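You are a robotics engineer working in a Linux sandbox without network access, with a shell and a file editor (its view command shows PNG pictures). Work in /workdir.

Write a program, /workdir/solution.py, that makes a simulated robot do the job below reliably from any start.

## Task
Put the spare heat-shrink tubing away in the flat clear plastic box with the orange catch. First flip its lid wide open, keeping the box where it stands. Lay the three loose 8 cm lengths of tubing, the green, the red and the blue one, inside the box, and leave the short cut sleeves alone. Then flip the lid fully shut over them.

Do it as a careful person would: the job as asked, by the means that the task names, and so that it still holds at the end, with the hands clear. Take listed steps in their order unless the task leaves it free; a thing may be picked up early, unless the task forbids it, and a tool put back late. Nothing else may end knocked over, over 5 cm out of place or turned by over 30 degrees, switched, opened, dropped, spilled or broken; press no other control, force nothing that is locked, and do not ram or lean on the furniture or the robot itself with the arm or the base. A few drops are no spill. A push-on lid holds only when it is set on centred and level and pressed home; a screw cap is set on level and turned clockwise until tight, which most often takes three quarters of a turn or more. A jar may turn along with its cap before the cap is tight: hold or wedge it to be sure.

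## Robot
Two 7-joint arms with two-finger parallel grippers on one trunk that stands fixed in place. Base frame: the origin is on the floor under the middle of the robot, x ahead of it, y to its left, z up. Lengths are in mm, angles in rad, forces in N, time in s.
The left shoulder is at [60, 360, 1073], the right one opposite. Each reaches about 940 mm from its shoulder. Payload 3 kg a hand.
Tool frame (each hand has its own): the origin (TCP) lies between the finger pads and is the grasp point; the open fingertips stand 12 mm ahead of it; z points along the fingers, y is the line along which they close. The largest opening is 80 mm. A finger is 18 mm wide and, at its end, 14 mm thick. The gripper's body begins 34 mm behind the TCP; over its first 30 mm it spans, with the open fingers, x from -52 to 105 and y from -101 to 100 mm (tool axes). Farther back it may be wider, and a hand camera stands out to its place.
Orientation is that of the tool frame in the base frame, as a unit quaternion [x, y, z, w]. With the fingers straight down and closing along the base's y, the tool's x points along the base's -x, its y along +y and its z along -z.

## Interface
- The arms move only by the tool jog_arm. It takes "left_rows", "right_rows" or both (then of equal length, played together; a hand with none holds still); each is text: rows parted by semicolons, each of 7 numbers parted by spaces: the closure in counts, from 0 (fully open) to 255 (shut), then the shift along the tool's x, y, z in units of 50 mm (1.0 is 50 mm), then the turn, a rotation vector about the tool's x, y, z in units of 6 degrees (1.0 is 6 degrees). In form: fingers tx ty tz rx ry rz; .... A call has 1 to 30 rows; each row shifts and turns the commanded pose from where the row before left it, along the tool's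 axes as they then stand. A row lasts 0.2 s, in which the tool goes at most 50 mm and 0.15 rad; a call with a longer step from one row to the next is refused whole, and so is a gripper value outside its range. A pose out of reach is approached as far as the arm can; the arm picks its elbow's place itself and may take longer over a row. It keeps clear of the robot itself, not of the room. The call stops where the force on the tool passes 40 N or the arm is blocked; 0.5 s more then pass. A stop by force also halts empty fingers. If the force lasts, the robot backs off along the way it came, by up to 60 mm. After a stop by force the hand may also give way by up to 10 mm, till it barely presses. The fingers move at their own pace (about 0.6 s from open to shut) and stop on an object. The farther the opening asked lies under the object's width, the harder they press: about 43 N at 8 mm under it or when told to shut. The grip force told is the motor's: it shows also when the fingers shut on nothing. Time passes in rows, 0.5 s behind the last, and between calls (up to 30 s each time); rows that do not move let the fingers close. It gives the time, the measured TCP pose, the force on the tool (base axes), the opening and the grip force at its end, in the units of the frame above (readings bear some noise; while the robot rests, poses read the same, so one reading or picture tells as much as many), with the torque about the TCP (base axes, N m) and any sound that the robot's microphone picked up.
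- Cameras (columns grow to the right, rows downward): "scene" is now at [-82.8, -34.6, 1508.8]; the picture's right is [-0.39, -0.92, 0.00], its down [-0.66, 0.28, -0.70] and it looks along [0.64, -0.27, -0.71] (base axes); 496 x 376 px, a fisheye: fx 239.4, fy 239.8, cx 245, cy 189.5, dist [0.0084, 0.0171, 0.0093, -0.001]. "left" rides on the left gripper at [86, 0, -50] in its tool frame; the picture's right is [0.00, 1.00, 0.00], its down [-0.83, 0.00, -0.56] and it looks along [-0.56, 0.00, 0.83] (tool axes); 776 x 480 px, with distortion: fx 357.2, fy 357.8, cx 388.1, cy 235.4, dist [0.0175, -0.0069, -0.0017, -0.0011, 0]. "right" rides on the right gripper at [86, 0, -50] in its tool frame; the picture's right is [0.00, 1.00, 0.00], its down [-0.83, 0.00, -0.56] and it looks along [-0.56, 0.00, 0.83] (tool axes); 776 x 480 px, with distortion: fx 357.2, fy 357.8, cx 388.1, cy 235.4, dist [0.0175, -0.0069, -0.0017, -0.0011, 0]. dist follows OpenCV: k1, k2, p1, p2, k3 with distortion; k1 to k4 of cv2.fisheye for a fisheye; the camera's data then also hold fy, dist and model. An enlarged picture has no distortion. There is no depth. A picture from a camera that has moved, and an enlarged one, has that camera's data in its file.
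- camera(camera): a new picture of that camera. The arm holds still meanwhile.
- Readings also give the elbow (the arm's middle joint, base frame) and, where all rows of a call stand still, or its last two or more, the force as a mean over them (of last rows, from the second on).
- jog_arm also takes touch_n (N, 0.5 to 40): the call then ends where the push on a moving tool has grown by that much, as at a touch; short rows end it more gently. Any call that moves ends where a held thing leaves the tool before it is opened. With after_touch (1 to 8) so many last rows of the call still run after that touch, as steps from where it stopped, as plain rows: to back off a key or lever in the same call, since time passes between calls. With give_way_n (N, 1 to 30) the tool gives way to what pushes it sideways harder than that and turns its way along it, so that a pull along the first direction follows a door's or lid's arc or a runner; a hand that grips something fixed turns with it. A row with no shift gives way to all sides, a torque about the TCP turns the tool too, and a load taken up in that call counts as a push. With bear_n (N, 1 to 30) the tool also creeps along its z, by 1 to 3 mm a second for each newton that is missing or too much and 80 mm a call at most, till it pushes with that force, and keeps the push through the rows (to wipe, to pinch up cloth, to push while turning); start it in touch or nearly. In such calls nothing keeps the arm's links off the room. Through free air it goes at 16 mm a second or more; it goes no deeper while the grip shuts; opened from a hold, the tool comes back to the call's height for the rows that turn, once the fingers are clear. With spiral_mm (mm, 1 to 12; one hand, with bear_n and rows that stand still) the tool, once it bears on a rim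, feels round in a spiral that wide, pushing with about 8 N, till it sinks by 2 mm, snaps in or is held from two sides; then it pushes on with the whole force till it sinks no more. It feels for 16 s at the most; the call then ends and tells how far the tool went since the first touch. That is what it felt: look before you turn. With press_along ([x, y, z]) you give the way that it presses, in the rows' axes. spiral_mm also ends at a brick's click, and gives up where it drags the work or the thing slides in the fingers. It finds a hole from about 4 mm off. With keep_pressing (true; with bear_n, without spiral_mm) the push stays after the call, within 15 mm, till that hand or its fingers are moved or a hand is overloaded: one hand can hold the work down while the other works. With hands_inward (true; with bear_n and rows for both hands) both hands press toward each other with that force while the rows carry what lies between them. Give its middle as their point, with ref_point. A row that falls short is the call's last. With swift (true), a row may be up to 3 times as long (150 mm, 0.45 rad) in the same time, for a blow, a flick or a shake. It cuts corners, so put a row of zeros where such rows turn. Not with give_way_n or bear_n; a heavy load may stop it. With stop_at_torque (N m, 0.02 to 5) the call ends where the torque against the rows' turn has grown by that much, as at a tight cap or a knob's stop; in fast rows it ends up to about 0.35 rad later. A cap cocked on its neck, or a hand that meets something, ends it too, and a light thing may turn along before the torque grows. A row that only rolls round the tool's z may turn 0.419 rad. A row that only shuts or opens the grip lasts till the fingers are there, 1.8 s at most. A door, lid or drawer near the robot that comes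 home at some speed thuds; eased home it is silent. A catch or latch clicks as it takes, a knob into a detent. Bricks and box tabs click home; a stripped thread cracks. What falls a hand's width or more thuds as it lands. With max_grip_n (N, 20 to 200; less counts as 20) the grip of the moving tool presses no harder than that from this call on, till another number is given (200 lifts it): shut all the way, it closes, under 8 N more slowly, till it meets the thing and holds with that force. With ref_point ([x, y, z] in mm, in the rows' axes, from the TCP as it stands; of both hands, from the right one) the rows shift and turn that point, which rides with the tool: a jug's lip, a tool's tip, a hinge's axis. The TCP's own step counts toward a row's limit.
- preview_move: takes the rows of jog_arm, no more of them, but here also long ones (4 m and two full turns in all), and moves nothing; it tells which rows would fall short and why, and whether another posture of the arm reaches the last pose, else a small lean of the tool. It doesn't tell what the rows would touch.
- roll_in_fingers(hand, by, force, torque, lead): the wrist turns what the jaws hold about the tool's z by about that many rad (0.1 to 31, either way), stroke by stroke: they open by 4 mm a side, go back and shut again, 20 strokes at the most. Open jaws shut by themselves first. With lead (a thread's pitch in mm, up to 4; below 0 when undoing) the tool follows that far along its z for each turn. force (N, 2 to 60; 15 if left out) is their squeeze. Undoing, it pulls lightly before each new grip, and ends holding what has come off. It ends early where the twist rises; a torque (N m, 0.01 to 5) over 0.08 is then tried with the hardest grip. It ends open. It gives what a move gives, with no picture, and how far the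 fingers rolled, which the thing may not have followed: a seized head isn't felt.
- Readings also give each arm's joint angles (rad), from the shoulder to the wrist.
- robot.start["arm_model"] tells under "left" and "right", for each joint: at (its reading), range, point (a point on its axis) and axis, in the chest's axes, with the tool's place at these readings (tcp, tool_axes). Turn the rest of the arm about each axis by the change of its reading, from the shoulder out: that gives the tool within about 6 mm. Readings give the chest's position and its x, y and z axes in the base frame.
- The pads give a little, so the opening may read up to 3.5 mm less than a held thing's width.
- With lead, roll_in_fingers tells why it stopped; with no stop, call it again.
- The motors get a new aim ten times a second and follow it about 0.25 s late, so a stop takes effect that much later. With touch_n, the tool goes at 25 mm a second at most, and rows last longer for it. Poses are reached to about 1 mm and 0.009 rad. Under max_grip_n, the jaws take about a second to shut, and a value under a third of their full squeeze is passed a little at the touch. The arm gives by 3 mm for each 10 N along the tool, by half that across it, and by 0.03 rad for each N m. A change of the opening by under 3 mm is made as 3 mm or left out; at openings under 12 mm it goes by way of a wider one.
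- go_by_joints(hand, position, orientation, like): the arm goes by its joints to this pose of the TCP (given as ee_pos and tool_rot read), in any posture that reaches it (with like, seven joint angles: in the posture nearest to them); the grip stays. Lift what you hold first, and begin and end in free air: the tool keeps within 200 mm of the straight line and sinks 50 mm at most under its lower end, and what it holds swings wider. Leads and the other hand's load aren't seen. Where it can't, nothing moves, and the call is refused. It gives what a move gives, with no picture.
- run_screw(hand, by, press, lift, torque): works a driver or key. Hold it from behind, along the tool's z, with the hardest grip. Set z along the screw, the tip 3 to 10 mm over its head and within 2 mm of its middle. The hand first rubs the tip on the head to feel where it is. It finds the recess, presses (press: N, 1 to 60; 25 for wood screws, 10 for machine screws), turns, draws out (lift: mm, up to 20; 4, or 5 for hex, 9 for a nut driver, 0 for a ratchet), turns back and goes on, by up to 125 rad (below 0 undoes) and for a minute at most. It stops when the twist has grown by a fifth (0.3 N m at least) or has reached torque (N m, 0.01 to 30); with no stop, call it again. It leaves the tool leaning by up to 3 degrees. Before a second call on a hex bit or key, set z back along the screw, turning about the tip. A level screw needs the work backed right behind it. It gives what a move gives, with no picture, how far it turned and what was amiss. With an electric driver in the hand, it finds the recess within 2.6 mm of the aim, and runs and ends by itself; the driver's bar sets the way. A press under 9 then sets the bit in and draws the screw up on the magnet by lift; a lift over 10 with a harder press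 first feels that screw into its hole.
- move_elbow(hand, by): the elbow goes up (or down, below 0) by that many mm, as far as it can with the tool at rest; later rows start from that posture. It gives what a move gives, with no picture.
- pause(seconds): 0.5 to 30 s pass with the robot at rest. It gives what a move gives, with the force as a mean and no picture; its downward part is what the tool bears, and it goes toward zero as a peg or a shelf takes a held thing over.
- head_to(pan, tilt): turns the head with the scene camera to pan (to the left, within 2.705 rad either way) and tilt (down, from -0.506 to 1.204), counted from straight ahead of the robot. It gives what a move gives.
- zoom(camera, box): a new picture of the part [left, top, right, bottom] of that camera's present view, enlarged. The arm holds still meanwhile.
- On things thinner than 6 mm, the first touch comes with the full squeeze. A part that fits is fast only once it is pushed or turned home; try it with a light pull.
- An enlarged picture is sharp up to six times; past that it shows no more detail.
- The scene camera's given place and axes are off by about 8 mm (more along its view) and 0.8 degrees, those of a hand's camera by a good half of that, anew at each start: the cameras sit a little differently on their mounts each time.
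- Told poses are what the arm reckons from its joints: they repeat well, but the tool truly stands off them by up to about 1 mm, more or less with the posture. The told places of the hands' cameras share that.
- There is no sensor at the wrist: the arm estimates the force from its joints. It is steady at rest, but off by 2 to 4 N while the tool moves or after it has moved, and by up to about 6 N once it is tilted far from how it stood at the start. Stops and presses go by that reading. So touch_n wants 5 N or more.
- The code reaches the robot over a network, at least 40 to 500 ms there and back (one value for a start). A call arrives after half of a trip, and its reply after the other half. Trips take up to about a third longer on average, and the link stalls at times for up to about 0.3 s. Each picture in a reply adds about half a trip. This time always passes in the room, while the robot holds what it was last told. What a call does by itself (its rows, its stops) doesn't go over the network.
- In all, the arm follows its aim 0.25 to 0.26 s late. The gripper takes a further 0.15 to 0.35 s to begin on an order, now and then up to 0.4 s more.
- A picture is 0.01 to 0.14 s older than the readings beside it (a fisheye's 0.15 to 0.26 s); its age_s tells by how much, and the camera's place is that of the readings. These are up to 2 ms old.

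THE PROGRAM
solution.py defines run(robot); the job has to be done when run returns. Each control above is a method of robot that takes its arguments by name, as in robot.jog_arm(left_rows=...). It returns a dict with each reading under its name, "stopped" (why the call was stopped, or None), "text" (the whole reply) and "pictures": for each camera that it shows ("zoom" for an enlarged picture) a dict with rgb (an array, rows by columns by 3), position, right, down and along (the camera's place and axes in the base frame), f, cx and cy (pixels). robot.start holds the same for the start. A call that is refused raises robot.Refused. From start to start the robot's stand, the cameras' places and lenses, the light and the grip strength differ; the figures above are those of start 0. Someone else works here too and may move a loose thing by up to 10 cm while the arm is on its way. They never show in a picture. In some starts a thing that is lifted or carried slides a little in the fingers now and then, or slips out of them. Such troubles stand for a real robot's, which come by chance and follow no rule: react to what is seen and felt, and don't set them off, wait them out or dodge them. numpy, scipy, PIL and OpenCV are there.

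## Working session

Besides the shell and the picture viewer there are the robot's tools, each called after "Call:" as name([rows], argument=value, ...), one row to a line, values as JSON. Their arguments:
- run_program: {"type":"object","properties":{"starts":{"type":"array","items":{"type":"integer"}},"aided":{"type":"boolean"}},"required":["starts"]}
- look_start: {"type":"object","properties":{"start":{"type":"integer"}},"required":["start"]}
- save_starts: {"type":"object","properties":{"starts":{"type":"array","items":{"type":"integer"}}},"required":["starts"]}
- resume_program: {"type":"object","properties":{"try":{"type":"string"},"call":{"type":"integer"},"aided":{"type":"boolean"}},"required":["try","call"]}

Start 0 reads:
time_s: 0.0
left_ee_pos: [646.0, 166.9, 1148.1]
left_tool_rot: [0.0, 1.0, 0.0, 0.0]
left_wrist_force: [0.0, 0.0, 0.0]
left_ft_torque: [0.0, 0.0, 0.0]
left_grip_width: 80.0
left_gripper_force: 0.0
left_joint angles: [0.241, 0.176, 0.084, 1.644, -0.014, 1.321, 0.328]
left_elbow: [191.0, 321.1, 1370.0]
right_ee_pos: [455.2, -298.0, 1150.2]
right_tool_rot: [0.0, 1.0, 0.0, 0.0]
right_wrist_force: [0.0, 0.0, 0.0]
right_ft_torque: [0.0, 0.0, 0.0]
right_grip_width: 80.0
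right_gripper_force: 0.0
right_joint angles: [0.066, -0.503, 0.077, 2.367, 0.038, 1.278, 0.12]
right_elbow: [-20.0, -358.9, 1389.9]
chest position: [-0.1, -0.1, 1072.9]
chest axes: [[1.0, 0.0, 0.0], [0.0, 1.0, 0.0], [0.0, 0.0, 1.0]]
head pan, tilt: [-0.403, 0.794]
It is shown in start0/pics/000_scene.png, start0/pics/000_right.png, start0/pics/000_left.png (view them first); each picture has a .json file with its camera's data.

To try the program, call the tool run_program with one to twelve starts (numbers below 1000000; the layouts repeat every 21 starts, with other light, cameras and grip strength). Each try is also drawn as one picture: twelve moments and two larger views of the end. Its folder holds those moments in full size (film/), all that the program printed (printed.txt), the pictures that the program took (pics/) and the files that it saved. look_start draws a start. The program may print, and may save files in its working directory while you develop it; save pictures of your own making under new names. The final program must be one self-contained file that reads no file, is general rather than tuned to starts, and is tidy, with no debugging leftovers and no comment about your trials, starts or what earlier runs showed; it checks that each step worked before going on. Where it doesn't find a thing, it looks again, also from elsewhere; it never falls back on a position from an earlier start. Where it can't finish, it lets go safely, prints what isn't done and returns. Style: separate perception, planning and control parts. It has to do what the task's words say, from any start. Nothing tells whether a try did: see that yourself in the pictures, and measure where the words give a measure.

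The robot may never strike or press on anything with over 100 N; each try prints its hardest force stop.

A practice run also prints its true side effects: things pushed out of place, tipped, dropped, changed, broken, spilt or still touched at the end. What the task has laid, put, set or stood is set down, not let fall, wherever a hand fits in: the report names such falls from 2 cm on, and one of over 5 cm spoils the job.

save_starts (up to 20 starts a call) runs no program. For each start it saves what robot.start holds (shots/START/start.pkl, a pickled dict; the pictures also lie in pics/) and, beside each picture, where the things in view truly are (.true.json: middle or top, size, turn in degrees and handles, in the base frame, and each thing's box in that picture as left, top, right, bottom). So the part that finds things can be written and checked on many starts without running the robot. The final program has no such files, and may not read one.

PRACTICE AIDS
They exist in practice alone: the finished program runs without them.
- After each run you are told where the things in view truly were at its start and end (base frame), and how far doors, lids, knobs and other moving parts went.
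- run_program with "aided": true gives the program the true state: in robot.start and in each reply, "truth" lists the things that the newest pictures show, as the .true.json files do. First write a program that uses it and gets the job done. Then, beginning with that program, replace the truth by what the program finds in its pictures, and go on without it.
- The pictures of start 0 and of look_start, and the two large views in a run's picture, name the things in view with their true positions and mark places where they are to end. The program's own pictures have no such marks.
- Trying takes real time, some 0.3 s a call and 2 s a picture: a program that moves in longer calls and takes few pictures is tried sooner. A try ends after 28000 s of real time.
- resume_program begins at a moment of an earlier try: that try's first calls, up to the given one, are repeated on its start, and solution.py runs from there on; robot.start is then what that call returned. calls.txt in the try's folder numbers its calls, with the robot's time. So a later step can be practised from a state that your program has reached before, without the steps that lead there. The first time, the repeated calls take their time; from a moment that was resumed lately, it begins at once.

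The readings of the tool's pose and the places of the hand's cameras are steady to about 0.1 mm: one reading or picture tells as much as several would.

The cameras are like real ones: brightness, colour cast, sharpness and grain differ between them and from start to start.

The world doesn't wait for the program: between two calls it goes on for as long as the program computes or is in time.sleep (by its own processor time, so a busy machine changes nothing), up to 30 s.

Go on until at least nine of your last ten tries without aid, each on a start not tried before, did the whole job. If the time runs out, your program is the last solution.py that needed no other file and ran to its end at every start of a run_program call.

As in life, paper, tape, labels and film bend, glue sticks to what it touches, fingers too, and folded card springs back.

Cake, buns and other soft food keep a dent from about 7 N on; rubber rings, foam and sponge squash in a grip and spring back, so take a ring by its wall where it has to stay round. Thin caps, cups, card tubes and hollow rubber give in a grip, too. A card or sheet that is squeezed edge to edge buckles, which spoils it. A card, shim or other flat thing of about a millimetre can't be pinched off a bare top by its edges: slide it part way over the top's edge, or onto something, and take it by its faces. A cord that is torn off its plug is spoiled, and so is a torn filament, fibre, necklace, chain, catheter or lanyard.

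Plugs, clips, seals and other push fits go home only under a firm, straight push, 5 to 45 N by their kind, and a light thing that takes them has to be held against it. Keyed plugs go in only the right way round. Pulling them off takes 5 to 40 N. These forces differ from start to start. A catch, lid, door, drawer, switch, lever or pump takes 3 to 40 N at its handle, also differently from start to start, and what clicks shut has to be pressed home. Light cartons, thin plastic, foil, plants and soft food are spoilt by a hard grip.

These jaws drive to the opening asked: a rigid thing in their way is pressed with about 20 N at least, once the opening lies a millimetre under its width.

```bash
cd /workdir; ls -laR . | head -50; cat start0/pics/*.json
```

```text
.:
total 16
drwxr-xr-x  4 agent agent 4096 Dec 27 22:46 .
drwxr-xr-x 22 root  root  4096 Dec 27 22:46 ..
drwxr-xr-x  2 agent agent 4096 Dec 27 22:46 pics
drwxr-xr-x  3 agent agent 4096 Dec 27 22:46 start0

./pics:
total 8
drwxr-xr-x 2 agent agent 4096 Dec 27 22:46 .
drwxr-xr-x 4 agent agent 4096 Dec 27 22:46 ..

./start0:
total 12
drwxr-xr-x 3 agent agent 4096 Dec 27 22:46 .
drwxr-xr-x 4 agent agent 4096 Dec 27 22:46 ..
drwxr-xr-x 2 agent agent 4096 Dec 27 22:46 pics

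./start0/pics:
total 1276
drwxr-xr-x 2 agent agent   4096 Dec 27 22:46 .
drwxr-xr-x 3 agent agent   4096 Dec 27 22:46 ..
-rw-r--r-- 1 agent agent    274 Jan  1  1970 000_left.json
-rw-r--r-- 1 agent agent 513330 Jan  1  1970 000_left.png
-rw-r--r-- 1 agent agent    275 Jan  1  1970 000_right.json
-rw-r--r-- 1 agent agent 522093 Jan  1  1970 000_right.png
-rw-r--r-- 1 agent agent    270 Jan  1  1970 000_scene.json
-rw-r--r-- 1 agent agent 243010 Jan  1  1970 000_scene.png
{"position": [559.6, 167.3, 1198.8], "right": [-0.0009, 1.0, -0.0001], "down": [0.8275, 0.0008, 0.5614], "along": [0.5614, 0.0005, -0.8275], "f": 357.2, "cx": 388.1, "cy": 235.4, "fy": 357.8, "dist": [0.0175, -0.0069, -0.0017, -0.0011, 0], "model": "radial", "age_s": 0.038}{"position": [368.7, -296.7, 1200.4], "right": [-0.0001, 1.0, 0.0004], "down": [0.8272, -0.0001, 0.5619], "along": [0.5619, 0.0004, -0.8272], "f": 357.2, "cx": 388.1, "cy": 235.4, "fy": 357.8, "dist": [0.0175, -0.0069, -0.0017, -0.0011, 0], "model": "radial", "age_s": 0.029}{"position": [-82.8, -34.6, 1508.8], "right": [-0.3922, -0.9199, 0.0], "down": [-0.6566, 0.28, -0.7004], "along": [0.6443, -0.2747, -0.7138], "f": 239.4, "cx": 245.0, "cy": 189.5, "fy": 239.8, "dist": [0.0084, 0.0171, 0.0093, -0.001], "model": "fisheye", "age_s": 0.216}
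```

View /workdir/start0/pics/000_scene.png

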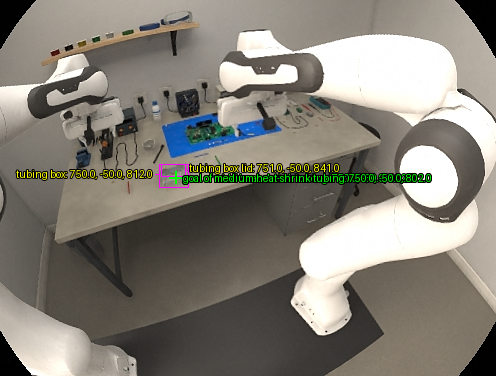

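View /workdir/start0/pics/000_right.png

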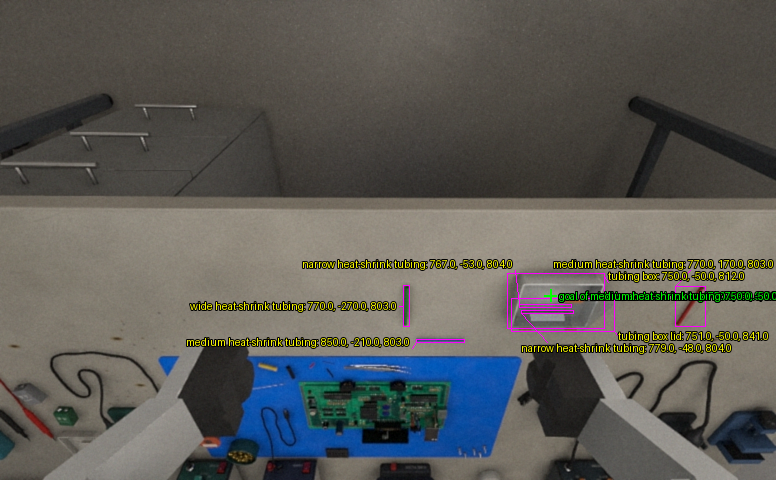

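View /workdir/start0/pics/000_left.png

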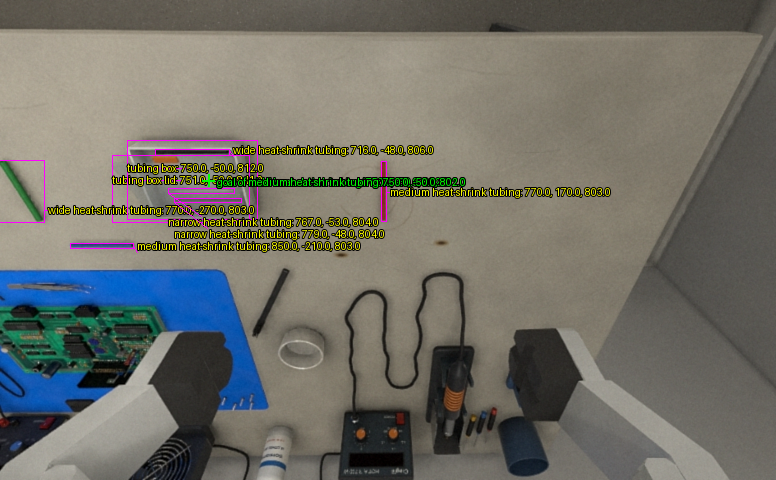

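Call:
save_starts(starts=[0,1,2,3,4,5,6,7,8,9,10,11,12,13,14,15,16,17,18,19])

```text
shots/0: start.pkl, pics/000_scene.true.json, pics/000_right.true.json, pics/000_left.true.json
shots/1: start.pkl, pics/000_scene.true.json, pics/000_right.true.json, pics/000_left.true.json
shots/2: start.pkl, pics/000_scene.true.json, pics/000_right.true.json, pics/000_left.true.json
shots/3: start.pkl, pics/000_scene.true.json, pics/000_right.true.json, pics/000_left.true.json
shots/4: start.pkl, pics/000_scene.true.json, pics/000_right.true.json, pics/000_left.true.json
shots/5: start.pkl, pics/000_scene.true.json, pics/000_right.true.json, pics/000_left.true.json
shots/6: start.pkl, pics/000_scene.true.json, pics/000_right.true.json, pics/000_left.true.json
shots/7: start.pkl, pics/000_scene.true.json, pics/000_right.true.json, pics/000_left.true.json
shots/8: start.pkl, pics/000_scene.true.json, pics/000_right.true.json, pics/000_left.true.json
shots/9: start.pkl, pics/000_scene.true.json, pics/000_right.true.json, pics/000_left.true.json
shots/10: start.pkl, pics/000_scene.true.json, pics/000_right.true.json, pics/000_left.true.json
shots/11: start.pkl, pics/000_scene.true.json, pics/000_right.true.json, pics/000_left.true.json
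shots/12: start.pkl, pics/000_scene.true.json, pics/000_right.true.json, pics/000_left.true.json
shots/13: start.pkl, pics/000_scene.true.json, pics/000_right.true.json, pics/000_left.true.json
shots/14: start.pkl, pics/000_scene.true.json, pics/000_right.true.json, pics/000_left.true.json
shots/15: start.pkl, pics/000_scene.true.json, pics/000_right.true.json, pics/000_left.true.json
shots/16: start.pkl, pics/000_scene.true.json, pics/000_right.true.json, pics/000_left.true.json
shots/17: start.pkl, pics/000_scene.true.json, pics/000_right.true.json, pics/000_left.true.json
shots/18: start.pkl, pics/000_scene.true.json, pics/000_right.true.json, pics/000_left.true.json
shots/19: start.pkl, pics/000_scene.true.json, pics/000_right.true.json, pics/000_left.true.json
```

```bash
cd /workdir; nproc; free -g; python3 -c "
import cv2, numpy, scipy, PIL; print(cv2.__version__, numpy.__version__, scipy.__version__, PIL.__version__)"; python3 --version; pip list 2>/dev/null
```

```text
2
               total        used        free      shared  buff/cache   available
Mem:               3           0           3           0           0           3
Swap:              0           0           0
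4.12.0 2.3.5 1.16.1 12.3.0
Python 3.13.15
```

```bash
cd /workdir; ls -R shots/0; cat shots/0/pics/*true.json; python3 -c "
import pickle
s=pickle.load(open('shots/0/start.pkl','rb'))
for k,v in s.items():
    if k=='pictures':
        for c,p in v.items(): print(c,{a:(b.shape if a=='rgb' else b) for a,b in p.items()})
    else: print(k,repr(v))
"
```

```text
shots/0:
pics
start.pkl

shots/0/pics:
000_left.json
000_left.png
000_left.true.json
000_right.json
000_right.png
000_right.true.json
000_scene.json
000_scene.png
000_scene.true.json
{"time_s": 0.0, "things": [{"name": "tubing box lid", "centre": [751.0, -50.0, 841.0], "handles": [[705.0, -50.0, 856.0]], "moves": "turns", "axis": [0.0, 1.0, 0.0], "pivot": [797.0, -50.0, 824.0], "now": 18.6, "shut_open": [0.0, 110.0], "box": [112, 155, 249, 222]}, {"name": "wide heat-shrink tubing", "centre": [770.0, -270.0, 803.0], "size": [8.0, 7.0, 80.0], "yaw": -90.0, "tilt": 90, "foot_top_z": [798.0, 809.0], "box": [-2, 160, 44, 222]}, {"name": "tubing box", "top": [750.0, -50.0, 802.0], "size": [110.0, 84.0], "yaw": -90.0}, {"name": "medium heat-shrink tubing", "centre": [770.0, 170.0, 803.0], "size": [6.0, 5.0, 80.0], "yaw": -90.0, "tilt": 90, "foot_top_z": [799.0, 807.0], "box": [381, 161, 386, 221]}, {"name": "medium heat-shrink tubing", "centre": [850.0, -210.0, 803.0], "size": [6.0, 5.0, 80.0], "yaw": 0.0, "tilt": 90, "foot_top_z": [799.0, 807.0], "box": [70, 243, 133, 248]}, {"name": "wide heat-shrink tubing", "centre": [716.0, -48.0, 806.0], "size": [8.0, 7.0, 80.0], "yaw": 1.0, "tilt": 90, "foot_top_z": [801.0, 811.0], "box": [155, 149, 229, 155]}, {"name": "tubing box", "centre": [750.0, -50.0, 812.0], "size": [116.0, 90.0, 24.0], "yaw": -90.0, "tilt": 0, "foot_top_z": [800.0, 824.0], "box": [127, 140, 257, 219]}, {"name":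 "narrow heat-shrink tubing", "centre": [767.0, -53.0, 804.0], "size": [4.0, 4.0, 80.0], "yaw": 1.0, "tilt": 90, "foot_top_z": [802.0, 807.0], "box": [168, 188, 234, 193]}, {"name": "narrow heat-shrink tubing", "centre": [779.0, -48.0, 804.0], "size": [4.0, 4.0, 80.0], "yaw": 0.0, "tilt": 90, "foot_top_z": [802.0, 807.0], "box": [174, 198, 241, 202]}]}{"time_s": 0.0, "things": [{"name": "tubing box lid", "centre": [751.0, -50.0, 841.0], "handles": [[705.0, -50.0, 856.0]], "moves": "turns", "axis": [0.0, 1.0, 0.0], "pivot": [797.0, -50.0, 824.0], "now": 18.6, "shut_open": [0.0, 110.0], "box": [511, 298, 614, 331]}, {"name": "wide heat-shrink tubing", "centre": [770.0, -270.0, 803.0], "size": [8.0, 7.0, 80.0], "yaw": -90.0, "tilt": 90, "foot_top_z": [798.0, 809.0], "box": [403, 285, 409, 326]}, {"name": "tubing box", "top": [750.0, -50.0, 802.0], "size": [110.0, 84.0], "yaw": -90.0}, {"name": "medium heat-shrink tubing", "centre": [770.0, 170.0, 803.0], "size": [6.0, 5.0, 80.0], "yaw": -90.0, "tilt": 90, "foot_top_z": [799.0, 807.0], "box": [675, 286, 705, 326]}, {"name": "medium heat-shrink tubing", "centre": [850.0, -210.0, 803.0], "size": [6.0, 5.0, 80.0], "yaw": 0.0, "tilt": 90, "foot_top_z": [799.0, 807.0], "box": [416, 339, 464, 342]}, {"name": "wide heat-shrink tubing", "centre": [716.0, -48.0, 806.0], "size": [8.0, 7.0, 80.0], "yaw": 1.0, "tilt": 90, "foot_top_z": [801.0, 811.0]}, {"name": "tubing box", "centre": [750.0, -50.0, 812.0], "size": [116.0, 90.0, 24.0], "yaw": -90.0, "tilt": 0, "foot_top_z": [800.0, 824.0], "box": [507, 273, 604, 328]}, {"name": "narrow heat-shrink tubing", "centre": [767.0, -53.0, 804.0], "size": [4.0, 4.0, 80.0], "yaw": 1.0, "tilt": 90, "foot_top_z": [802.0, 807.0], "box": [519, 304, 571, 307]}, {"name": "narrow heat-shrink tubing", "centre":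 [779.0, -48.0, 804.0], "size": [4.0, 4.0, 80.0], "yaw": 0.0, "tilt": 90, "foot_top_z": [802.0, 807.0], "box": [521, 310, 573, 313]}]}{"time_s": 0.0, "things": [{"name": "tubing box lid", "centre": [751.0, -50.0, 841.0], "handles": [[705.0, -50.0, 856.0]], "moves": "turns", "axis": [0.0, 1.0, 0.0], "pivot": [797.0, -50.0, 824.0], "now": 18.6, "shut_open": [0.0, 110.0], "box": [161, 164, 185, 176]}, {"name": "wide heat-shrink tubing", "centre": [770.0, -270.0, 803.0], "size": [8.0, 7.0, 80.0], "yaw": -90.0, "tilt": 90, "foot_top_z": [798.0, 809.0]}, {"name": "tubing box", "top": [750.0, -50.0, 802.0], "size": [110.0, 84.0], "yaw": -90.0}, {"name": "medium heat-shrink tubing", "centre": [770.0, 170.0, 803.0], "size": [6.0, 5.0, 80.0], "yaw": -90.0, "tilt": 90, "foot_top_z": [799.0, 807.0]}, {"name": "medium heat-shrink tubing", "centre": [850.0, -210.0, 803.0], "size": [6.0, 5.0, 80.0], "yaw": 0.0, "tilt": 90, "foot_top_z": [799.0, 807.0]}, {"name": "wide heat-shrink tubing", "centre": [716.0, -48.0, 806.0], "size": [8.0, 7.0, 80.0], "yaw": 1.0, "tilt": 90, "foot_top_z": [801.0, 811.0]}, {"name": "tubing box", "centre": [750.0, -50.0, 812.0], "size": [116.0, 90.0, 24.0], "yaw": -90.0, "tilt": 0, "foot_top_z": [800.0, 824.0], "box": [159, 164, 188, 187]}, {"name": "narrow heat-shrink tubing", "centre": [767.0, -53.0, 804.0], "size": [4.0, 4.0, 80.0], "yaw": 1.0, "tilt": 90, "foot_top_z": [802.0, 807.0]}, {"name": "narrow heat-shrink tubing", "centre": [779.0, -48.0, 804.0], "size": [4.0, 4.0, 80.0], "yaw": 0.0, "tilt": 90, "foot_top_z": [802.0, 807.0]}]}stopped None
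text 'time_s: 0.0\nleft_ee_pos: [646.0, 166.9, 1148.1]\nleft_tool_rot: [0.0, 1.0, 0.0, 0.0]\nleft_wrist_force: [0.0, 0.0, 0.0]\nleft_ft_torque: [0.0, 0.0, 0.0]\nleft_grip_width: 80.0\nleft_gripper_force: 0.0\nleft_joint angles: [0.241, 0.176, 0.084, 1.644, -0.014, 1.321, 0.328]\nleft_elbow: [191.0, 321.1, 1370.0]\nright_ee_pos: [455.2, -298.0, 1150.2]\nright_tool_rot: [0.0, 1.0, 0.0, 0.0]\nright_wrist_force: [0.0, 0.0, 0.0]\nright_ft_torque: [0.0, 0.0, 0.0]\nright_grip_width: 80.0\nright_gripper_force: 0.0\nright_joint angles: [0.066, -0.503, 0.077, 2.367, 0.038, 1.278, 0.12]\nright_elbow: [-20.0, -358.9, 1389.9]\nchest position: [-0.1, -0.1, 1072.9]\nchest axes: [[1.0, 0.0, 0.0], [0.0, 1.0, 0.0], [0.0, 0.0, 1.0]]\nhead pan, tilt: [-0.403, 0.794]'
time_s 0.0
left_ee_pos [646.0, 166.9, 1148.1]
left_tool_rot [0.0, 1.0, 0.0, 0.0]
left_wrist_force [0.0, 0.0, 0.0]
left_ft_torque [0.0, 0.0, 0.0]
left_grip_width 80.0
left_gripper_force 0.0
left_joint angles [0.241, 0.176, 0.084, 1.644, -0.014, 1.321, 0.328]
left_elbow [191.0, 321.1, 1370.0]
right_ee_pos [455.2, -298.0, 1150.2]
right_tool_rot [0.0, 1.0, 0.0, 0.0]
right_wrist_force [0.0, 0.0, 0.0]
right_ft_torque [0.0, 0.0, 0.0]
right_grip_width 80.0
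right_gripper_force 0.0
right_joint angles [0.066, -0.503, 0.077, 2.367, 0.038, 1.278, 0.12]
right_elbow [-20.0, -358.9, 1389.9]
chest position [-0.1, -0.1, 1072.9]
chest axes [[1.0, 0.0, 0.0], [0.0, 1.0, 0.0], [0.0, 0.0, 1.0]]
head pan, tilt [-0.403, 0.794]
scene {'position': array([ -82.8,  -34.6, 1508.8]), 'right': array([-0.3922, -0.9199,  0.    ]), 'down': array([-0.6566,  0.28  , -0.7004]), 'along': array([ 0.6443, -0.2747, -0.7138]), 'f': 239.4, 'cx': 245.0, 'cy': 189.5, 'fy': 239.8, 'dist': array([ 0.0084,  0.0171,  0.0093, -0.001 ]), 'model': 'fisheye', 'age_s': 0.216, 'rgb': (376, 496, 3)}
right {'position': array([ 368.7, -296.7, 1200.4]), 'right': array([-1.e-04,  1.e+00,  4.e-04]), 'down': array([ 8.272e-01, -1.000e-04,  5.619e-01]), 'along': array([ 5.619e-01,  4.000e-04, -8.272e-01]), 'f': 357.2, 'cx': 388.1, 'cy': 235.4, 'fy': 357.8, 'dist': array([ 0.0175, -0.0069, -0.0017, -0.0011,  0.    ]), 'model': 'radial', 'age_s': 0.029, 'rgb': (480, 776, 3)}
left {'position': array([ 559.6,  167.3, 1198.8]), 'right': array([-9.e-04,  1.e+00, -1.e-04]), 'down': array([8.275e-01, 8.000e-04, 5.614e-01]), 'along': array([ 5.614e-01,  5.000e-04, -8.275e-01]), 'f': 357.2, 'cx': 388.1, 'cy': 235.4, 'fy': 357.8, 'dist': array([ 0.0175, -0.0069, -0.0017, -0.0011,  0.    ]), 'model': 'radial', 'age_s': 0.038, 'rgb': (480, 776, 3)}
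arm_model {'left': {'at': [0.2412, 0.17663, 0.08412, 1.64375, -0.01484, 1.32191, 0.3283], 'range': [[-2.86234, 2.86234], [-1.72788, 1.72788], [-2.86234, 2.86234], [0.10472, 3.03687], [-2.86234, 2.86234], [-0.57596, 3.12414], [-3.64774, 2.07694]], 'point': [[60.0, 360.0, 0.0], [60.0, 360.0, 0.0], [113.9, 346.7, 311.1], [190.9, 320.7, 296.6], [562.9, 195.5, 281.9], [562.9, 195.5, 281.9], [646.2, 167.2, 174.9]], 'axis': [[0.0, 0.0, -1.0], [0.2388, 0.9711, 0.0], [-0.1706, 0.042, -0.9844], [0.3183, 0.9479, -0.0148], [-0.9176, 0.312, 0.2464], [0.3218, 0.9468, -0.0004], [0.0002, 0.0004, 1.0]], 'slides': [False, False, False, False, False, False, False], 'tcp': [646.1, 167.1, 74.9], 'tool_axes': [[-1.0, -0.0006, 0.0002], [-0.0006, 1.0, -0.0004], [-0.0002, -0.0004, -1.0]]}, 'right': {'at': [0.0658, -0.503, 0.0761, 2.36649, 0.0384, 1.27688, 0.12113], 'range': [[-2.86234, 2.86234], [-1.72788, 1.72788], [-2.86234, 2.86234], [0.10472, 3.03687], [-2.86234, 2.86234], [-0.57596, 3.12414], [-3.64774, 2.07694]], 'point': [[60.0, -360.0, 0.0], [60.0, -360.0, 0.0], [-92.0, -370.0, 276.9], [-20.5, -359.0, 316.5], [367.7, -308.5, 284.2], [367.7, -308.5, 284.2], [455.1, -297.8, 177.2]], 'axis': [[0.0, 0.0, 1.0], [-0.0658, 0.9978, 0.0], [-0.481, -0.0317, 0.8762], [-0.132, 0.9906, -0.0366], [0.9501, 0.1159, -0.2896], [-0.121, 0.9926, 0.0001], [0.0002, 0.0001, -1.0]], 'slides': [False, False, False, False, False, False, False], 'tcp': [455.1, -297.8, 77.2], 'tool_axes': [[-1.0, -0.0002, -0.0002], [-0.0002, 1.0, 0.0001], [0.0002, 0.0001, -1.0]]}}
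```

Call:
save_starts(starts=[20])

```text
shots/20: start.pkl, pics/000_scene.true.json, pics/000_right.true.json, pics/000_left.true.json
```

```bash
cd /workdir; cat > summ.py <<'E'
import pickle,json,glob,sys
for i in map(int,sys.argv[1:]):
    s=pickle.load(open(f'shots/{i}/start.pkl','rb'))
    print('==',i,s['left_ee_pos'],s['left_tool_rot'],s['right_ee_pos'],s['right_tool_rot'],s['head pan, tilt'],s['chest position'])
    seen={}
    for f in glob.glob(f'shots/{i}/pics/*true.json'):
        for t in json.load(open(f))['things']:
            t.pop('box',None)
            seen[json.dumps(t)]=t
    for t in sorted(seen.values(),key=lambda t:t['name']):
        if 'top' in t: continue
        if 'lid' in t['name']: print('   lid',t['pivot'],t['axis'],t['handles'],t['now'],t['shut_open'])
        else: print('  ',t['name'][:6],t['centre'],t['size'],t['yaw'],t['tilt'])
E
python3 summ.py $(seq 0 20)
```

```text
== 0 [646.0, 166.9, 1148.1] [0.0, 1.0, 0.0, 0.0] [455.2, -298.0, 1150.2] [0.0, 1.0, 0.0, 0.0] [-0.403, 0.794] [-0.1, -0.1, 1072.9]
   medium [770.0, 170.0, 803.0] [6.0, 5.0, 80.0] -90.0 90
   medium [850.0, -210.0, 803.0] [6.0, 5.0, 80.0] 0.0 90
   narrow [767.0, -53.0, 804.0] [4.0, 4.0, 80.0] 1.0 90
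   narrow [779.0, -48.0, 804.0] [4.0, 4.0, 80.0] 0.0 90
   tubing [750.0, -50.0, 812.0] [116.0, 90.0, 24.0] -90.0 0
   lid [797.0, -50.0, 824.0] [0.0, 1.0, 0.0] [[705.0, -50.0, 856.0]] 18.6 [0.0, 110.0]
   wide h [770.0, -270.0, 803.0] [8.0, 7.0, 80.0] -90.0 90
   wide h [716.0, -48.0, 806.0] [8.0, 7.0, 80.0] 1.0 90
== 1 [508.1, 228.3, 1061.3] [0.0, 1.0, 0.001, 0.0] [554.7, -151.2, 1060.6] [-0.001, 1.0, 0.0, 0.0] [0.517, 0.621] [-0.1, 0.2, 1073.1]
   curved [873.0, -216.0, 803.0] [121.0, 10.0, 2.0] -90.0 0
   fine h [860.0, -302.0, 803.0] [2.0, 2.0, 22.0] -15.0 90
   medium [720.0, 270.0, 803.0] [6.0, 5.0, 80.0] -90.0 90
   medium [800.0, -110.0, 803.0] [6.0, 5.0, 80.0] 0.0 90
   narrow [717.0, 47.0, 804.0] [4.0, 4.0, 80.0] 1.0 90
   narrow [729.0, 52.0, 804.0] [4.0, 4.0, 80.0] 0.0 90
   thin h [866.0, -332.0, 803.0] [3.0, 3.0, 14.0] -125.0 90
   thin h [888.0, -302.0, 803.0] [3.0, 3.0, 26.0] -70.0 90
   tubing [700.0, 50.0, 812.0] [116.0, 90.0, 24.0] -90.0 0
   lid [747.0, 50.0, 824.0] [0.0, 1.0, 0.0] [[655.0, 50.0, 856.0]] 18.6 [0.0, 110.0]Traceback (most recent call last):
  File "/workdir/summ.py", line 13, in <module>
    else: print('  ',t['name'][:6],t['centre'],t['size'],t['yaw'],t['tilt'])
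                                               ~^^^^^^^^
KeyError: 'size'
```

```bash
cd /workdir; sed -i "s/else: print('  ',t\['name'\].*/elif 'size' in t: print('  ',t['name'][:12],t['centre'],t['size'],t['yaw'],t['tilt'])\n        else: print('  ',t)/" summ.py; sed -i "s/if 'lid' in t\['name'\]/if t['name']=='tubing box lid'/" summ.py; python3 summ.py $(seq 0 20) | grep -v -e narrow -e 'fine h' -e 'thin h' -e curved
```

```text
== 0 [646.0, 166.9, 1148.1] [0.0, 1.0, 0.0, 0.0] [455.2, -298.0, 1150.2] [0.0, 1.0, 0.0, 0.0] [-0.403, 0.794] [-0.1, -0.1, 1072.9]
   medium heat- [770.0, 170.0, 803.0] [6.0, 5.0, 80.0] -90.0 90
   medium heat- [850.0, -210.0, 803.0] [6.0, 5.0, 80.0] 0.0 90
   tubing box [750.0, -50.0, 812.0] [116.0, 90.0, 24.0] -90.0 0
   lid [797.0, -50.0, 824.0] [0.0, 1.0, 0.0] [[705.0, -50.0, 856.0]] 18.6 [0.0, 110.0]
   wide heat-sh [770.0, -270.0, 803.0] [8.0, 7.0, 80.0] -90.0 90
   wide heat-sh [716.0, -48.0, 806.0] [8.0, 7.0, 80.0] 1.0 90
== 1 [508.1, 228.3, 1061.3] [0.0, 1.0, 0.001, 0.0] [554.7, -151.2, 1060.6] [-0.001, 1.0, 0.0, 0.0] [0.517, 0.621] [-0.1, 0.2, 1073.1]
   medium heat- [720.0, 270.0, 803.0] [6.0, 5.0, 80.0] -90.0 90
   medium heat- [800.0, -110.0, 803.0] [6.0, 5.0, 80.0] 0.0 90
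   tubing box [700.0, 50.0, 812.0] [116.0, 90.0, 24.0] -90.0 0
   lid [747.0, 50.0, 824.0] [0.0, 1.0, 0.0] [[655.0, 50.0, 856.0]] 18.6 [0.0, 110.0]
   {'name': 'tweezers leaf', 'centre': [873.0, -216.0, 807.0], 'moves': 'turns', 'axis': [1.0, 0.0, 0.0], 'pivot': [873.0, -255.0, 804.0], 'now': 5.0, 'shut_open': [5.0, 0.0]}
   wide heat-sh [720.0, -170.0, 803.0] [8.0, 7.0, 80.0] -90.0 90
   wide heat-sh [666.0, 52.0, 806.0] [8.0, 7.0, 80.0] 1.0 90
== 2 [601.2, 253.9, 1124.8] [0.0, 1.0, 0.0, 0.0] [593.5, -270.1, 1134.3] [0.0, 1.0, 0.0, 0.0] [0.084, 0.923] [-0.1, -0.2, 1073.0]
   medium heat- [720.0, 220.0, 803.0] [6.0, 5.0, 80.0] -90.0 90
   medium heat- [800.0, -160.0, 803.0] [6.0, 5.0, 80.0] 0.0 90
   tubing box [700.0, 0.0, 812.0] [116.0, 90.0, 24.0] -90.0 0
   lid [747.0, 0.0, 824.0] [0.0, 1.0, 0.0] [[655.0, 0.0, 856.0]] 18.6 [0.0, 110.0]
   {'name': 'tweezers leaf', 'centre': [873.0, -266.0, 807.0], 'moves': 'turns', 'axis': [1.0, 0.0, 0.0], 'pivot': [873.0, -305.0, 804.0], 'now': 5.0, 'shut_open': [5.0, 0.0]}
   wide heat-sh [720.0, -220.0, 803.0] [8.0, 7.0, 80.0] -90.0 90
   wide heat-sh [666.0, 2.0, 806.0] [8.0, 7.0, 80.0] 1.0 90
== 3 [552.1, 233.3, 1077.8] [0.001, 1.0, 0.0, 0.001] [571.1, -247.5, 1083.3] [0.0, 1.0, 0.0, 0.001] [-0.119, 0.538] [0.0, -0.1, 1072.9]
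   medium heat- [770.0, 170.0, 803.0] [6.0, 5.0, 80.0] -90.0 90
   medium heat- [850.0, -210.0, 803.0] [6.0, 5.0, 80.0] 0.0 90
   tubing box [750.0, -50.0, 812.0] [116.0, 90.0, 24.0] -90.0 0
   lid [796.0, -50.0, 824.0] [0.0, 1.0, 0.0] [[705.0, -50.0, 856.0]] 18.6 [0.0, 110.0]
   wide heat-sh [770.0, -270.0, 803.0] [8.0, 7.0, 80.0] -90.0 90
== 4 [606.9, 229.8, 1106.1] [0.0, 1.0, 0.0, 0.0] [600.4, -189.0, 1066.7] [0.0, 1.0, 0.0, 0.0] [0.056, 0.401] [0.1, -0.1, 1073.1]
   medium heat- [720.0, 270.0, 803.0] [6.0, 5.0, 80.0] -90.0 90
   medium heat- [800.0, -110.0, 803.0] [6.0, 5.0, 80.0] 0.0 90
   tubing box [700.0, 50.0, 812.0] [116.0, 90.0, 24.0] -90.0 0
   lid [747.0, 50.0, 824.0] [0.0, 1.0, 0.0] [[655.0, 50.0, 856.0]] 18.6 [0.0, 110.0]
   {'name': 'tweezers leaf', 'centre': [873.0, -216.0, 807.0], 'moves': 'turns', 'axis': [1.0, 0.0, 0.0], 'pivot': [873.0, -255.0, 804.0], 'now': 5.0, 'shut_open': [5.0, 0.0]}
   wide heat-sh [884.0, -372.0, 805.0] [7.0, 7.0, 32.0] -80.0 90
   wide heat-sh [868.0, -410.0, 805.0] [7.0, 7.0, 32.0] -25.0 90
   wide heat-sh [720.0, -170.0, 803.0] [8.0, 7.0, 80.0] -90.0 90
   wide heat-sh [666.0, 52.0, 806.0] [8.0, 7.0, 80.0] 1.0 90
== 5 [597.9, 172.8, 1154.8] [0.0, 1.0, 0.0, 0.0] [629.3, -229.4, 1122.2] [0.0, 1.0, 0.0, 0.0] [0.379, 1.121] [0.1, -0.0, 1072.9]
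   medium heat- [720.0, 220.0, 803.0] [6.0, 5.0, 80.0] -90.0 90
   medium heat- [800.0, -160.0, 803.0] [6.0, 5.0, 80.0] 0.0 90
   tubing box [700.0, 0.0, 812.0] [116.0, 90.0, 24.0] -90.0 0
   lid [747.0, 0.0, 824.0] [0.0, 1.0, 0.0] [[655.0, 0.0, 856.0]] 18.6 [0.0, 110.0]
   {'name': 'tweezers leaf', 'centre': [873.0, -266.0, 807.0], 'moves': 'turns', 'axis': [1.0, 0.0, 0.0], 'pivot': [873.0, -305.0, 804.0], 'now': 5.0, 'shut_open': [5.0, 0.0]}
   wide heat-sh [884.0, -422.0, 805.0] [7.0, 7.0, 32.0] -80.0 90
   wide heat-sh [720.0, -220.0, 803.0] [8.0, 7.0, 80.0] -90.0 90
   wide heat-sh [666.0, 2.0, 806.0] [8.0, 7.0, 80.0] 1.0 90
== 6 [528.2, 205.0, 1136.1] [0.001, 1.0, 0.0, 0.0] [562.7, -370.5, 1129.7] [0.001, 1.0, 0.0, 0.0] [0.403, 0.702] [0.0, -0.1, 1073.0]
   medium heat- [770.0, 170.0, 803.0] [6.0, 5.0, 80.0] -90.0 90
   medium heat- [850.0, -210.0, 803.0] [6.0, 5.0, 80.0] 0.0 90
   lid [796.0, -50.0, 824.0] [0.0, 1.0, 0.0] [[705.0, -50.0, 856.0]] 18.6 [0.0, 110.0]
   wide heat-sh [770.0, -270.0, 803.0] [8.0, 7.0, 80.0] -90.0 90
== 7 [511.4, 196.2, 1066.9] [0.001, 1.0, 0.0, 0.0] [578.2, -189.2, 1074.3] [0.0, 1.0, 0.0, 0.0] [0.138, 0.576] [0.0, 0.1, 1073.0]
   medium heat- [720.0, 270.0, 803.0] [6.0, 5.0, 80.0] -90.0 90
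   medium heat- [800.0, -110.0, 803.0] [6.0, 5.0, 80.0] 0.0 90
   tubing box [700.0, 50.0, 812.0] [116.0, 90.0, 24.0] -90.0 0
   lid [747.0, 50.0, 824.0] [0.0, 1.0, 0.0] [[655.0, 50.0, 856.0]] 18.6 [0.0, 110.0]
   {'name': 'tweezers leaf', 'centre': [873.0, -216.0, 807.0], 'moves': 'turns', 'axis': [1.0, 0.0, 0.0], 'pivot': [873.0, -255.0, 804.0], 'now': 5.0, 'shut_open': [5.0, 0.0]}
   wide heat-sh [884.0, -372.0, 805.0] [7.0, 7.0, 32.0] -80.0 90
   wide heat-sh [720.0, -170.0, 803.0] [8.0, 7.0, 80.0] -90.0 90
   wide heat-sh [666.0, 52.0, 806.0] [8.0, 7.0, 80.0] 1.0 90
== 8 [549.9, 248.6, 1156.2] [0.0, 1.0, 0.0, 0.0] [590.4, -221.8, 1125.8] [0.001, 1.0, 0.001, 0.0] [0.237, 0.749] [0.1, -0.0, 1073.0]
   medium heat- [720.0, 220.0, 803.0] [6.0, 5.0, 80.0] -90.0 90
   medium heat- [800.0, -160.0, 803.0] [6.0, 5.0, 80.0] 0.0 90
   tubing box [700.0, 0.0, 812.0] [116.0, 90.0, 24.0] -90.0 0
   lid [747.0, 0.0, 824.0] [0.0, 1.0, 0.0] [[655.0, 0.0, 856.0]] 18.6 [0.0, 110.0]
   {'name': 'tweezers leaf', 'centre': [873.0, -266.0, 807.0], 'moves': 'turns', 'axis': [1.0, 0.0, 0.0], 'pivot': [873.0, -305.0, 804.0], 'now': 5.0, 'shut_open': [5.0, 0.0]}
   wide heat-sh [720.0, -220.0, 803.0] [8.0, 7.0, 80.0] -90.0 90
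   wide heat-sh [666.0, 2.0, 806.0] [8.0, 7.0, 80.0] 1.0 90
== 9 [627.9, 256.5, 1159.2] [0.0, 1.0, 0.0, 0.0] [558.0, -267.5, 1120.1] [0.0, 1.0, 0.0, 0.0] [-0.403, 0.321] [-0.1, -0.2, 1073.0]
   medium heat- [770.0, 170.0, 803.0] [6.0, 5.0, 80.0] -90.0 90
   medium heat- [850.0, -210.0, 803.0] [6.0, 5.0, 80.0] 0.0 90
   tubing box [750.0, -50.0, 812.0] [116.0, 90.0, 24.0] -90.0 0
   lid [796.0, -50.0, 824.0] [0.0, 1.0, 0.0] [[705.0, -50.0, 856.0]] 18.6 [0.0, 110.0]
   wide heat-sh [770.0, -270.0, 803.0] [8.0, 7.0, 80.0] -90.0 90
   wide heat-sh [716.0, -48.0, 806.0] [8.0, 7.0, 80.0] 1.0 90
== 10 [570.6, 242.3, 1054.0] [-0.001, 1.0, 0.0, 0.0] [498.7, -232.8, 1110.5] [0.0, 1.0, 0.0, 0.0] [0.251, 0.433] [-0.0, -0.0, 1073.1]
   medium heat- [720.0, 270.0, 803.0] [6.0, 5.0, 80.0] -90.0 90
   medium heat- [800.0, -110.0, 803.0] [6.0, 5.0, 80.0] 0.0 90
   tubing box [700.0, 50.0, 812.0] [116.0, 90.0, 24.0] -90.0 0
   lid [747.0, 50.0, 824.0] [0.0, 1.0, 0.0] [[655.0, 50.0, 856.0]] 18.6 [0.0, 110.0]
   wide heat-sh [720.0, -170.0, 803.0] [8.0, 7.0, 80.0] -90.0 90
   wide heat-sh [666.0, 52.0, 806.0] [8.0, 7.0, 80.0] 1.0 90
== 11 [560.8, 212.2, 1121.8] [0.0, 1.0, 0.0, 0.0] [569.5, -204.9, 1158.5] [0.0, 1.0, 0.0, 0.0] [0.251, 0.49] [0.0, 0.0, 1073.0]
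   medium heat- [720.0, 220.0, 803.0] [6.0, 5.0, 80.0] -90.0 90
   medium heat- [800.0, -160.0, 803.0] [6.0, 5.0, 80.0] 0.0 90
   tubing box [700.0, 0.0, 812.0] [116.0, 90.0, 24.0] -90.0 0
   lid [747.0, 0.0, 824.0] [0.0, 1.0, 0.0] [[655.0, 0.0, 856.0]] 18.6 [0.0, 110.0]
   wide heat-sh [720.0, -220.0, 803.0] [8.0, 7.0, 80.0] -90.0 90
   wide heat-sh [666.0, 2.0, 806.0] [8.0, 7.0, 80.0] 1.0 90
== 12 [591.8, 321.8, 1080.9] [0.0, 1.0, 0.0, 0.001] [532.9, -227.5, 1139.2] [0.0, 1.0, 0.0, 0.0] [0.101, 0.606] [-0.1, -0.0, 1073.1]
   medium heat- [720.0, 270.0, 803.0] [6.0, 5.0, 80.0] -90.0 90
   medium heat- [800.0, -110.0, 803.0] [6.0, 5.0, 80.0] 0.0 90
   tubing box [700.0, 50.0, 812.0] [116.0, 90.0, 24.0] -90.0 0
   lid [747.0, 50.0, 824.0] [0.0, 1.0, 0.0] [[655.0, 50.0, 856.0]] 18.6 [0.0, 110.0]
   wide heat-sh [720.0, -170.0, 803.0] [8.0, 7.0, 80.0] -90.0 90
   wide heat-sh [666.0, 52.0, 806.0] [8.0, 7.0, 80.0] 1.0 90
== 13 [591.8, 196.0, 1092.1] [0.0, 1.0, 0.0, 0.0] [597.4, -237.6, 1128.7] [0.0, 1.0, 0.0, 0.0] [-0.133, 0.572] [0.1, -0.0, 1072.9]
   medium heat- [720.0, 220.0, 803.0] [6.0, 5.0, 80.0] -90.0 90
   medium heat- [800.0, -160.0, 803.0] [6.0, 5.0, 80.0] 0.0 90
   tubing box [700.0, 0.0, 812.0] [116.0, 90.0, 24.0] -90.0 0
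   lid [747.0, 0.0, 824.0] [0.0, 1.0, 0.0] [[655.0, 0.0, 856.0]] 18.6 [0.0, 110.0]
   {'name': 'tweezers leaf', 'centre': [873.0, -266.0, 807.0], 'moves': 'turns', 'axis': [1.0, 0.0, 0.0], 'pivot': [873.0, -305.0, 804.0], 'now': 5.0, 'shut_open': [5.0, 0.0]}
   wide heat-sh [720.0, -220.0, 803.0] [8.0, 7.0, 80.0] -90.0 90
   wide heat-sh [666.0, 2.0, 806.0] [8.0, 7.0, 80.0] 1.0 90
== 14 [548.7, 276.3, 1089.6] [0.0, 1.0, 0.0, 0.0] [546.0, -198.3, 1086.5] [0.0, 1.0, 0.0, 0.0] [0.126, 0.469] [-0.2, -0.1, 1072.9]
   medium heat- [720.0, 220.0, 803.0] [6.0, 5.0, 80.0] -90.0 90
   medium heat- [800.0, -160.0, 803.0] [6.0, 5.0, 80.0] 0.0 90
   tubing box [700.0, 0.0, 812.0] [116.0, 90.0, 24.0] -90.0 0
   lid [747.0, 0.0, 824.0] [0.0, 1.0, 0.0] [[655.0, 0.0, 856.0]] 18.6 [0.0, 110.0]
   {'name': 'tweezers leaf', 'centre': [873.0, -266.0, 807.0], 'moves': 'turns', 'axis': [1.0, 0.0, 0.0], 'pivot': [873.0, -305.0, 804.0], 'now': 5.0, 'shut_open': [5.0, 0.0]}
   wide heat-sh [720.0, -220.0, 803.0] [8.0, 7.0, 80.0] -90.0 90
   wide heat-sh [666.0, 2.0, 806.0] [8.0, 7.0, 80.0] 1.0 90
== 15 [631.8, 215.0, 1089.1] [0.0, 1.0, 0.0, 0.0] [529.6, -289.1, 1084.8] [0.001, 1.0, 0.0, 0.0] [0.403, 1.178] [-0.0, -0.1, 1073.2]
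   flux brush [909.0, 45.0, 807.0] [148.0, 10.0, 15.0] -28.0 180
   medium heat- [720.0, 220.0, 803.0] [6.0, 5.0, 80.0] -90.0 90
   medium heat- [800.0, -160.0, 803.0] [6.0, 5.0, 80.0] 0.0 90
   tubing box [700.0, 0.0, 812.0] [116.0, 90.0, 24.0] -90.0 0
   lid [747.0, 0.0, 824.0] [0.0, 1.0, 0.0] [[655.0, 0.0, 856.0]] 18.6 [0.0, 110.0]
   {'name': 'tweezers leaf', 'centre': [873.0, -266.0, 807.0], 'moves': 'turns', 'axis': [1.0, 0.0, 0.0], 'pivot': [873.0, -305.0, 804.0], 'now': 5.0, 'shut_open': [5.0, 0.0]}
   wide heat-sh [720.0, -220.0, 803.0] [8.0, 7.0, 80.0] -90.0 90
   wide heat-sh [666.0, 2.0, 806.0] [8.0, 7.0, 80.0] 1.0 90
== 16 [527.4, 242.6, 1088.5] [-0.001, 1.0, 0.0, 0.0] [628.1, -275.1, 1072.7] [0.001, 1.0, 0.0, 0.0] [0.08, 0.663] [0.0, -0.0, 1073.1]
   medium heat- [720.0, 220.0, 803.0] [6.0, 5.0, 80.0] -90.0 90
   medium heat- [800.0, -160.0, 803.0] [6.0, 5.0, 80.0] 0.0 90
   tubing box [700.0, 0.0, 812.0] [116.0, 90.0, 24.0] -90.0 0
   lid [747.0, 0.0, 824.0] [0.0, 1.0, 0.0] [[655.0, 0.0, 856.0]] 18.6 [0.0, 110.0]
   {'name': 'tweezers leaf', 'centre': [873.0, -266.0, 807.0], 'moves': 'turns', 'axis': [1.0, 0.0, 0.0], 'pivot': [873.0, -305.0, 804.0], 'now': 5.0, 'shut_open': [5.0, 0.0]}
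   wide heat-sh [884.0, -422.0, 805.0] [7.0, 7.0, 32.0] -80.0 90
   wide heat-sh [868.0, -460.0, 805.0] [7.0, 7.0, 32.0] -25.0 90
   wide heat-sh [720.0, -220.0, 803.0] [8.0, 7.0, 80.0] -90.0 90
   wide heat-sh [666.0, 2.0, 806.0] [8.0, 7.0, 80.0] 1.0 90
== 17 [636.3, 240.0, 1072.7] [0.0, 1.0, 0.0, 0.0] [522.6, -223.3, 1058.2] [0.0, 1.0, 0.0, 0.0] [0.319, 0.623] [0.1, -0.1, 1072.8]
   flux brush [909.0, 45.0, 807.0] [148.0, 10.0, 15.0] -28.0 180
   medium heat- [720.0, 220.0, 803.0] [6.0, 5.0, 80.0] -90.0 90
   medium heat- [800.0, -160.0, 803.0] [6.0, 5.0, 80.0] 0.0 90
   tubing box [700.0, 0.0, 812.0] [116.0, 90.0, 24.0] -90.0 0
   lid [747.0, 0.0, 824.0] [0.0, 1.0, 0.0] [[655.0, 0.0, 856.0]] 18.6 [0.0, 110.0]
   {'name': 'tweezers leaf', 'centre': [873.0, -266.0, 807.0], 'moves': 'turns', 'axis': [1.0, 0.0, 0.0], 'pivot': [873.0, -305.0, 804.0], 'now': 5.0, 'shut_open': [5.0, 0.0]}
   {'name': 'wand cable', 'centre': [998.0, 239.0, 807.0], 'corners': [[1194.0, 162.0, 822.0], [1126.0, 270.0, 803.0], [860.0, 329.0, 803.0], [895.0, 186.0, 803.0]], 'top_z': 847.0}
   wide heat-sh [720.0, -220.0, 803.0] [8.0, 7.0, 80.0] -90.0 90
   wide heat-sh [666.0, 2.0, 806.0] [8.0, 7.0, 80.0] 1.0 90
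== 18 [552.7, 225.5, 1122.3] [0.001, 1.0, 0.0, 0.0] [529.3, -195.0, 1159.1] [0.001, 1.0, 0.001, 0.0] [-0.119, 0.637] [0.2, -0.1, 1072.9]
   medium heat- [720.0, 220.0, 803.0] [6.0, 5.0, 80.0] -90.0 90
   medium heat- [800.0, -160.0, 803.0] [6.0, 5.0, 80.0] 0.0 90
   tubing box [700.0, 0.0, 812.0] [116.0, 90.0, 24.0] -90.0 0
   lid [747.0, 0.0, 824.0] [0.0, 1.0, 0.0] [[655.0, 0.0, 856.0]] 18.6 [0.0, 110.0]
   wide heat-sh [720.0, -220.0, 803.0] [8.0, 7.0, 80.0] -90.0 90
   wide heat-sh [666.0, 2.0, 806.0] [8.0, 7.0, 80.0] 1.0 90
== 19 [609.7, 265.5, 1068.0] [0.001, 1.0, 0.0, 0.0] [594.7, -265.1, 1079.5] [0.001, 1.0, 0.0, 0.0] [-0.4, 0.808] [0.0, -0.0, 1073.1]
   medium heat- [720.0, 220.0, 803.0] [6.0, 5.0, 80.0] -90.0 90
   medium heat- [800.0, -160.0, 803.0] [6.0, 5.0, 80.0] 0.0 90
   tubing box [700.0, 0.0, 812.0] [116.0, 90.0, 24.0] -90.0 0
   lid [747.0, 0.0, 824.0] [0.0, 1.0, 0.0] [[655.0, 0.0, 856.0]] 18.6 [0.0, 110.0]
   {'name': 'tweezers leaf', 'centre': [873.0, -266.0, 807.0], 'moves': 'turns', 'axis': [1.0, 0.0, 0.0], 'pivot': [873.0, -305.0, 804.0], 'now': 5.0, 'shut_open': [5.0, 0.0]}
   wide heat-sh [884.0, -422.0, 805.0] [7.0, 7.0, 32.0] -80.0 90
   wide heat-sh [868.0, -460.0, 805.0] [7.0, 7.0, 32.0] -25.0 90
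   wide heat-sh [720.0, -220.0, 803.0] [8.0, 7.0, 80.0] -90.0 90
   wide heat-sh [666.0, 2.0, 806.0] [8.0, 7.0, 80.0] 1.0 90
== 20 [475.2, 222.7, 1076.5] [0.0, 1.0, 0.0, 0.0] [612.6, -297.4, 1051.9] [0.0, 1.0, 0.001, -0.001] [-0.429, 0.955] [0.2, 0.0, 1073.0]
   medium heat- [720.0, 220.0, 803.0] [6.0, 5.0, 80.0] -90.0 90
   medium heat- [800.0, -160.0, 803.0] [6.0, 5.0, 80.0] 0.0 90
   tubing box [700.0, 0.0, 812.0] [116.0, 90.0, 24.0] -90.0 0
   lid [747.0, 0.0, 824.0] [0.0, 1.0, 0.0] [[655.0, 0.0, 856.0]] 18.6 [0.0, 110.0]
   {'name': 'tweezers leaf', 'centre': [873.0, -266.0, 807.0], 'moves': 'turns', 'axis': [1.0, 0.0, 0.0], 'pivot': [873.0, -305.0, 804.0], 'now': 5.0, 'shut_open': [5.0, 0.0]}
   wide heat-sh [884.0, -422.0, 805.0] [7.0, 7.0, 32.0] -80.0 90
   wide heat-sh [868.0, -460.0, 805.0] [7.0, 7.0, 32.0] -25.0 90
   wide heat-sh [720.0, -220.0, 803.0] [8.0, 7.0, 80.0] -90.0 90
   wide heat-sh [666.0, 2.0, 806.0] [8.0, 7.0, 80.0] 1.0 90
```

```bash
cd /workdir; mkdir -p v; cat > mont.py <<'E'
import pickle,sys,numpy as np,cv2
def L(i): return pickle.load(open(f'shots/{i}/start.pkl','rb'))
rows=[]
for i in map(int,sys.argv[2:]):
    s=L(i); p=s['pictures']
    rows.append(np.hstack([p['right']['rgb'],p['left']['rgb']]))
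cv2.imwrite(sys.argv[1],np.vstack(rows)[:,:,::-1])
E
python3 mont.py v/a.png 1 4 15;python3 mont.py v/b.png 7 17 20
```

```text
(no output)
```

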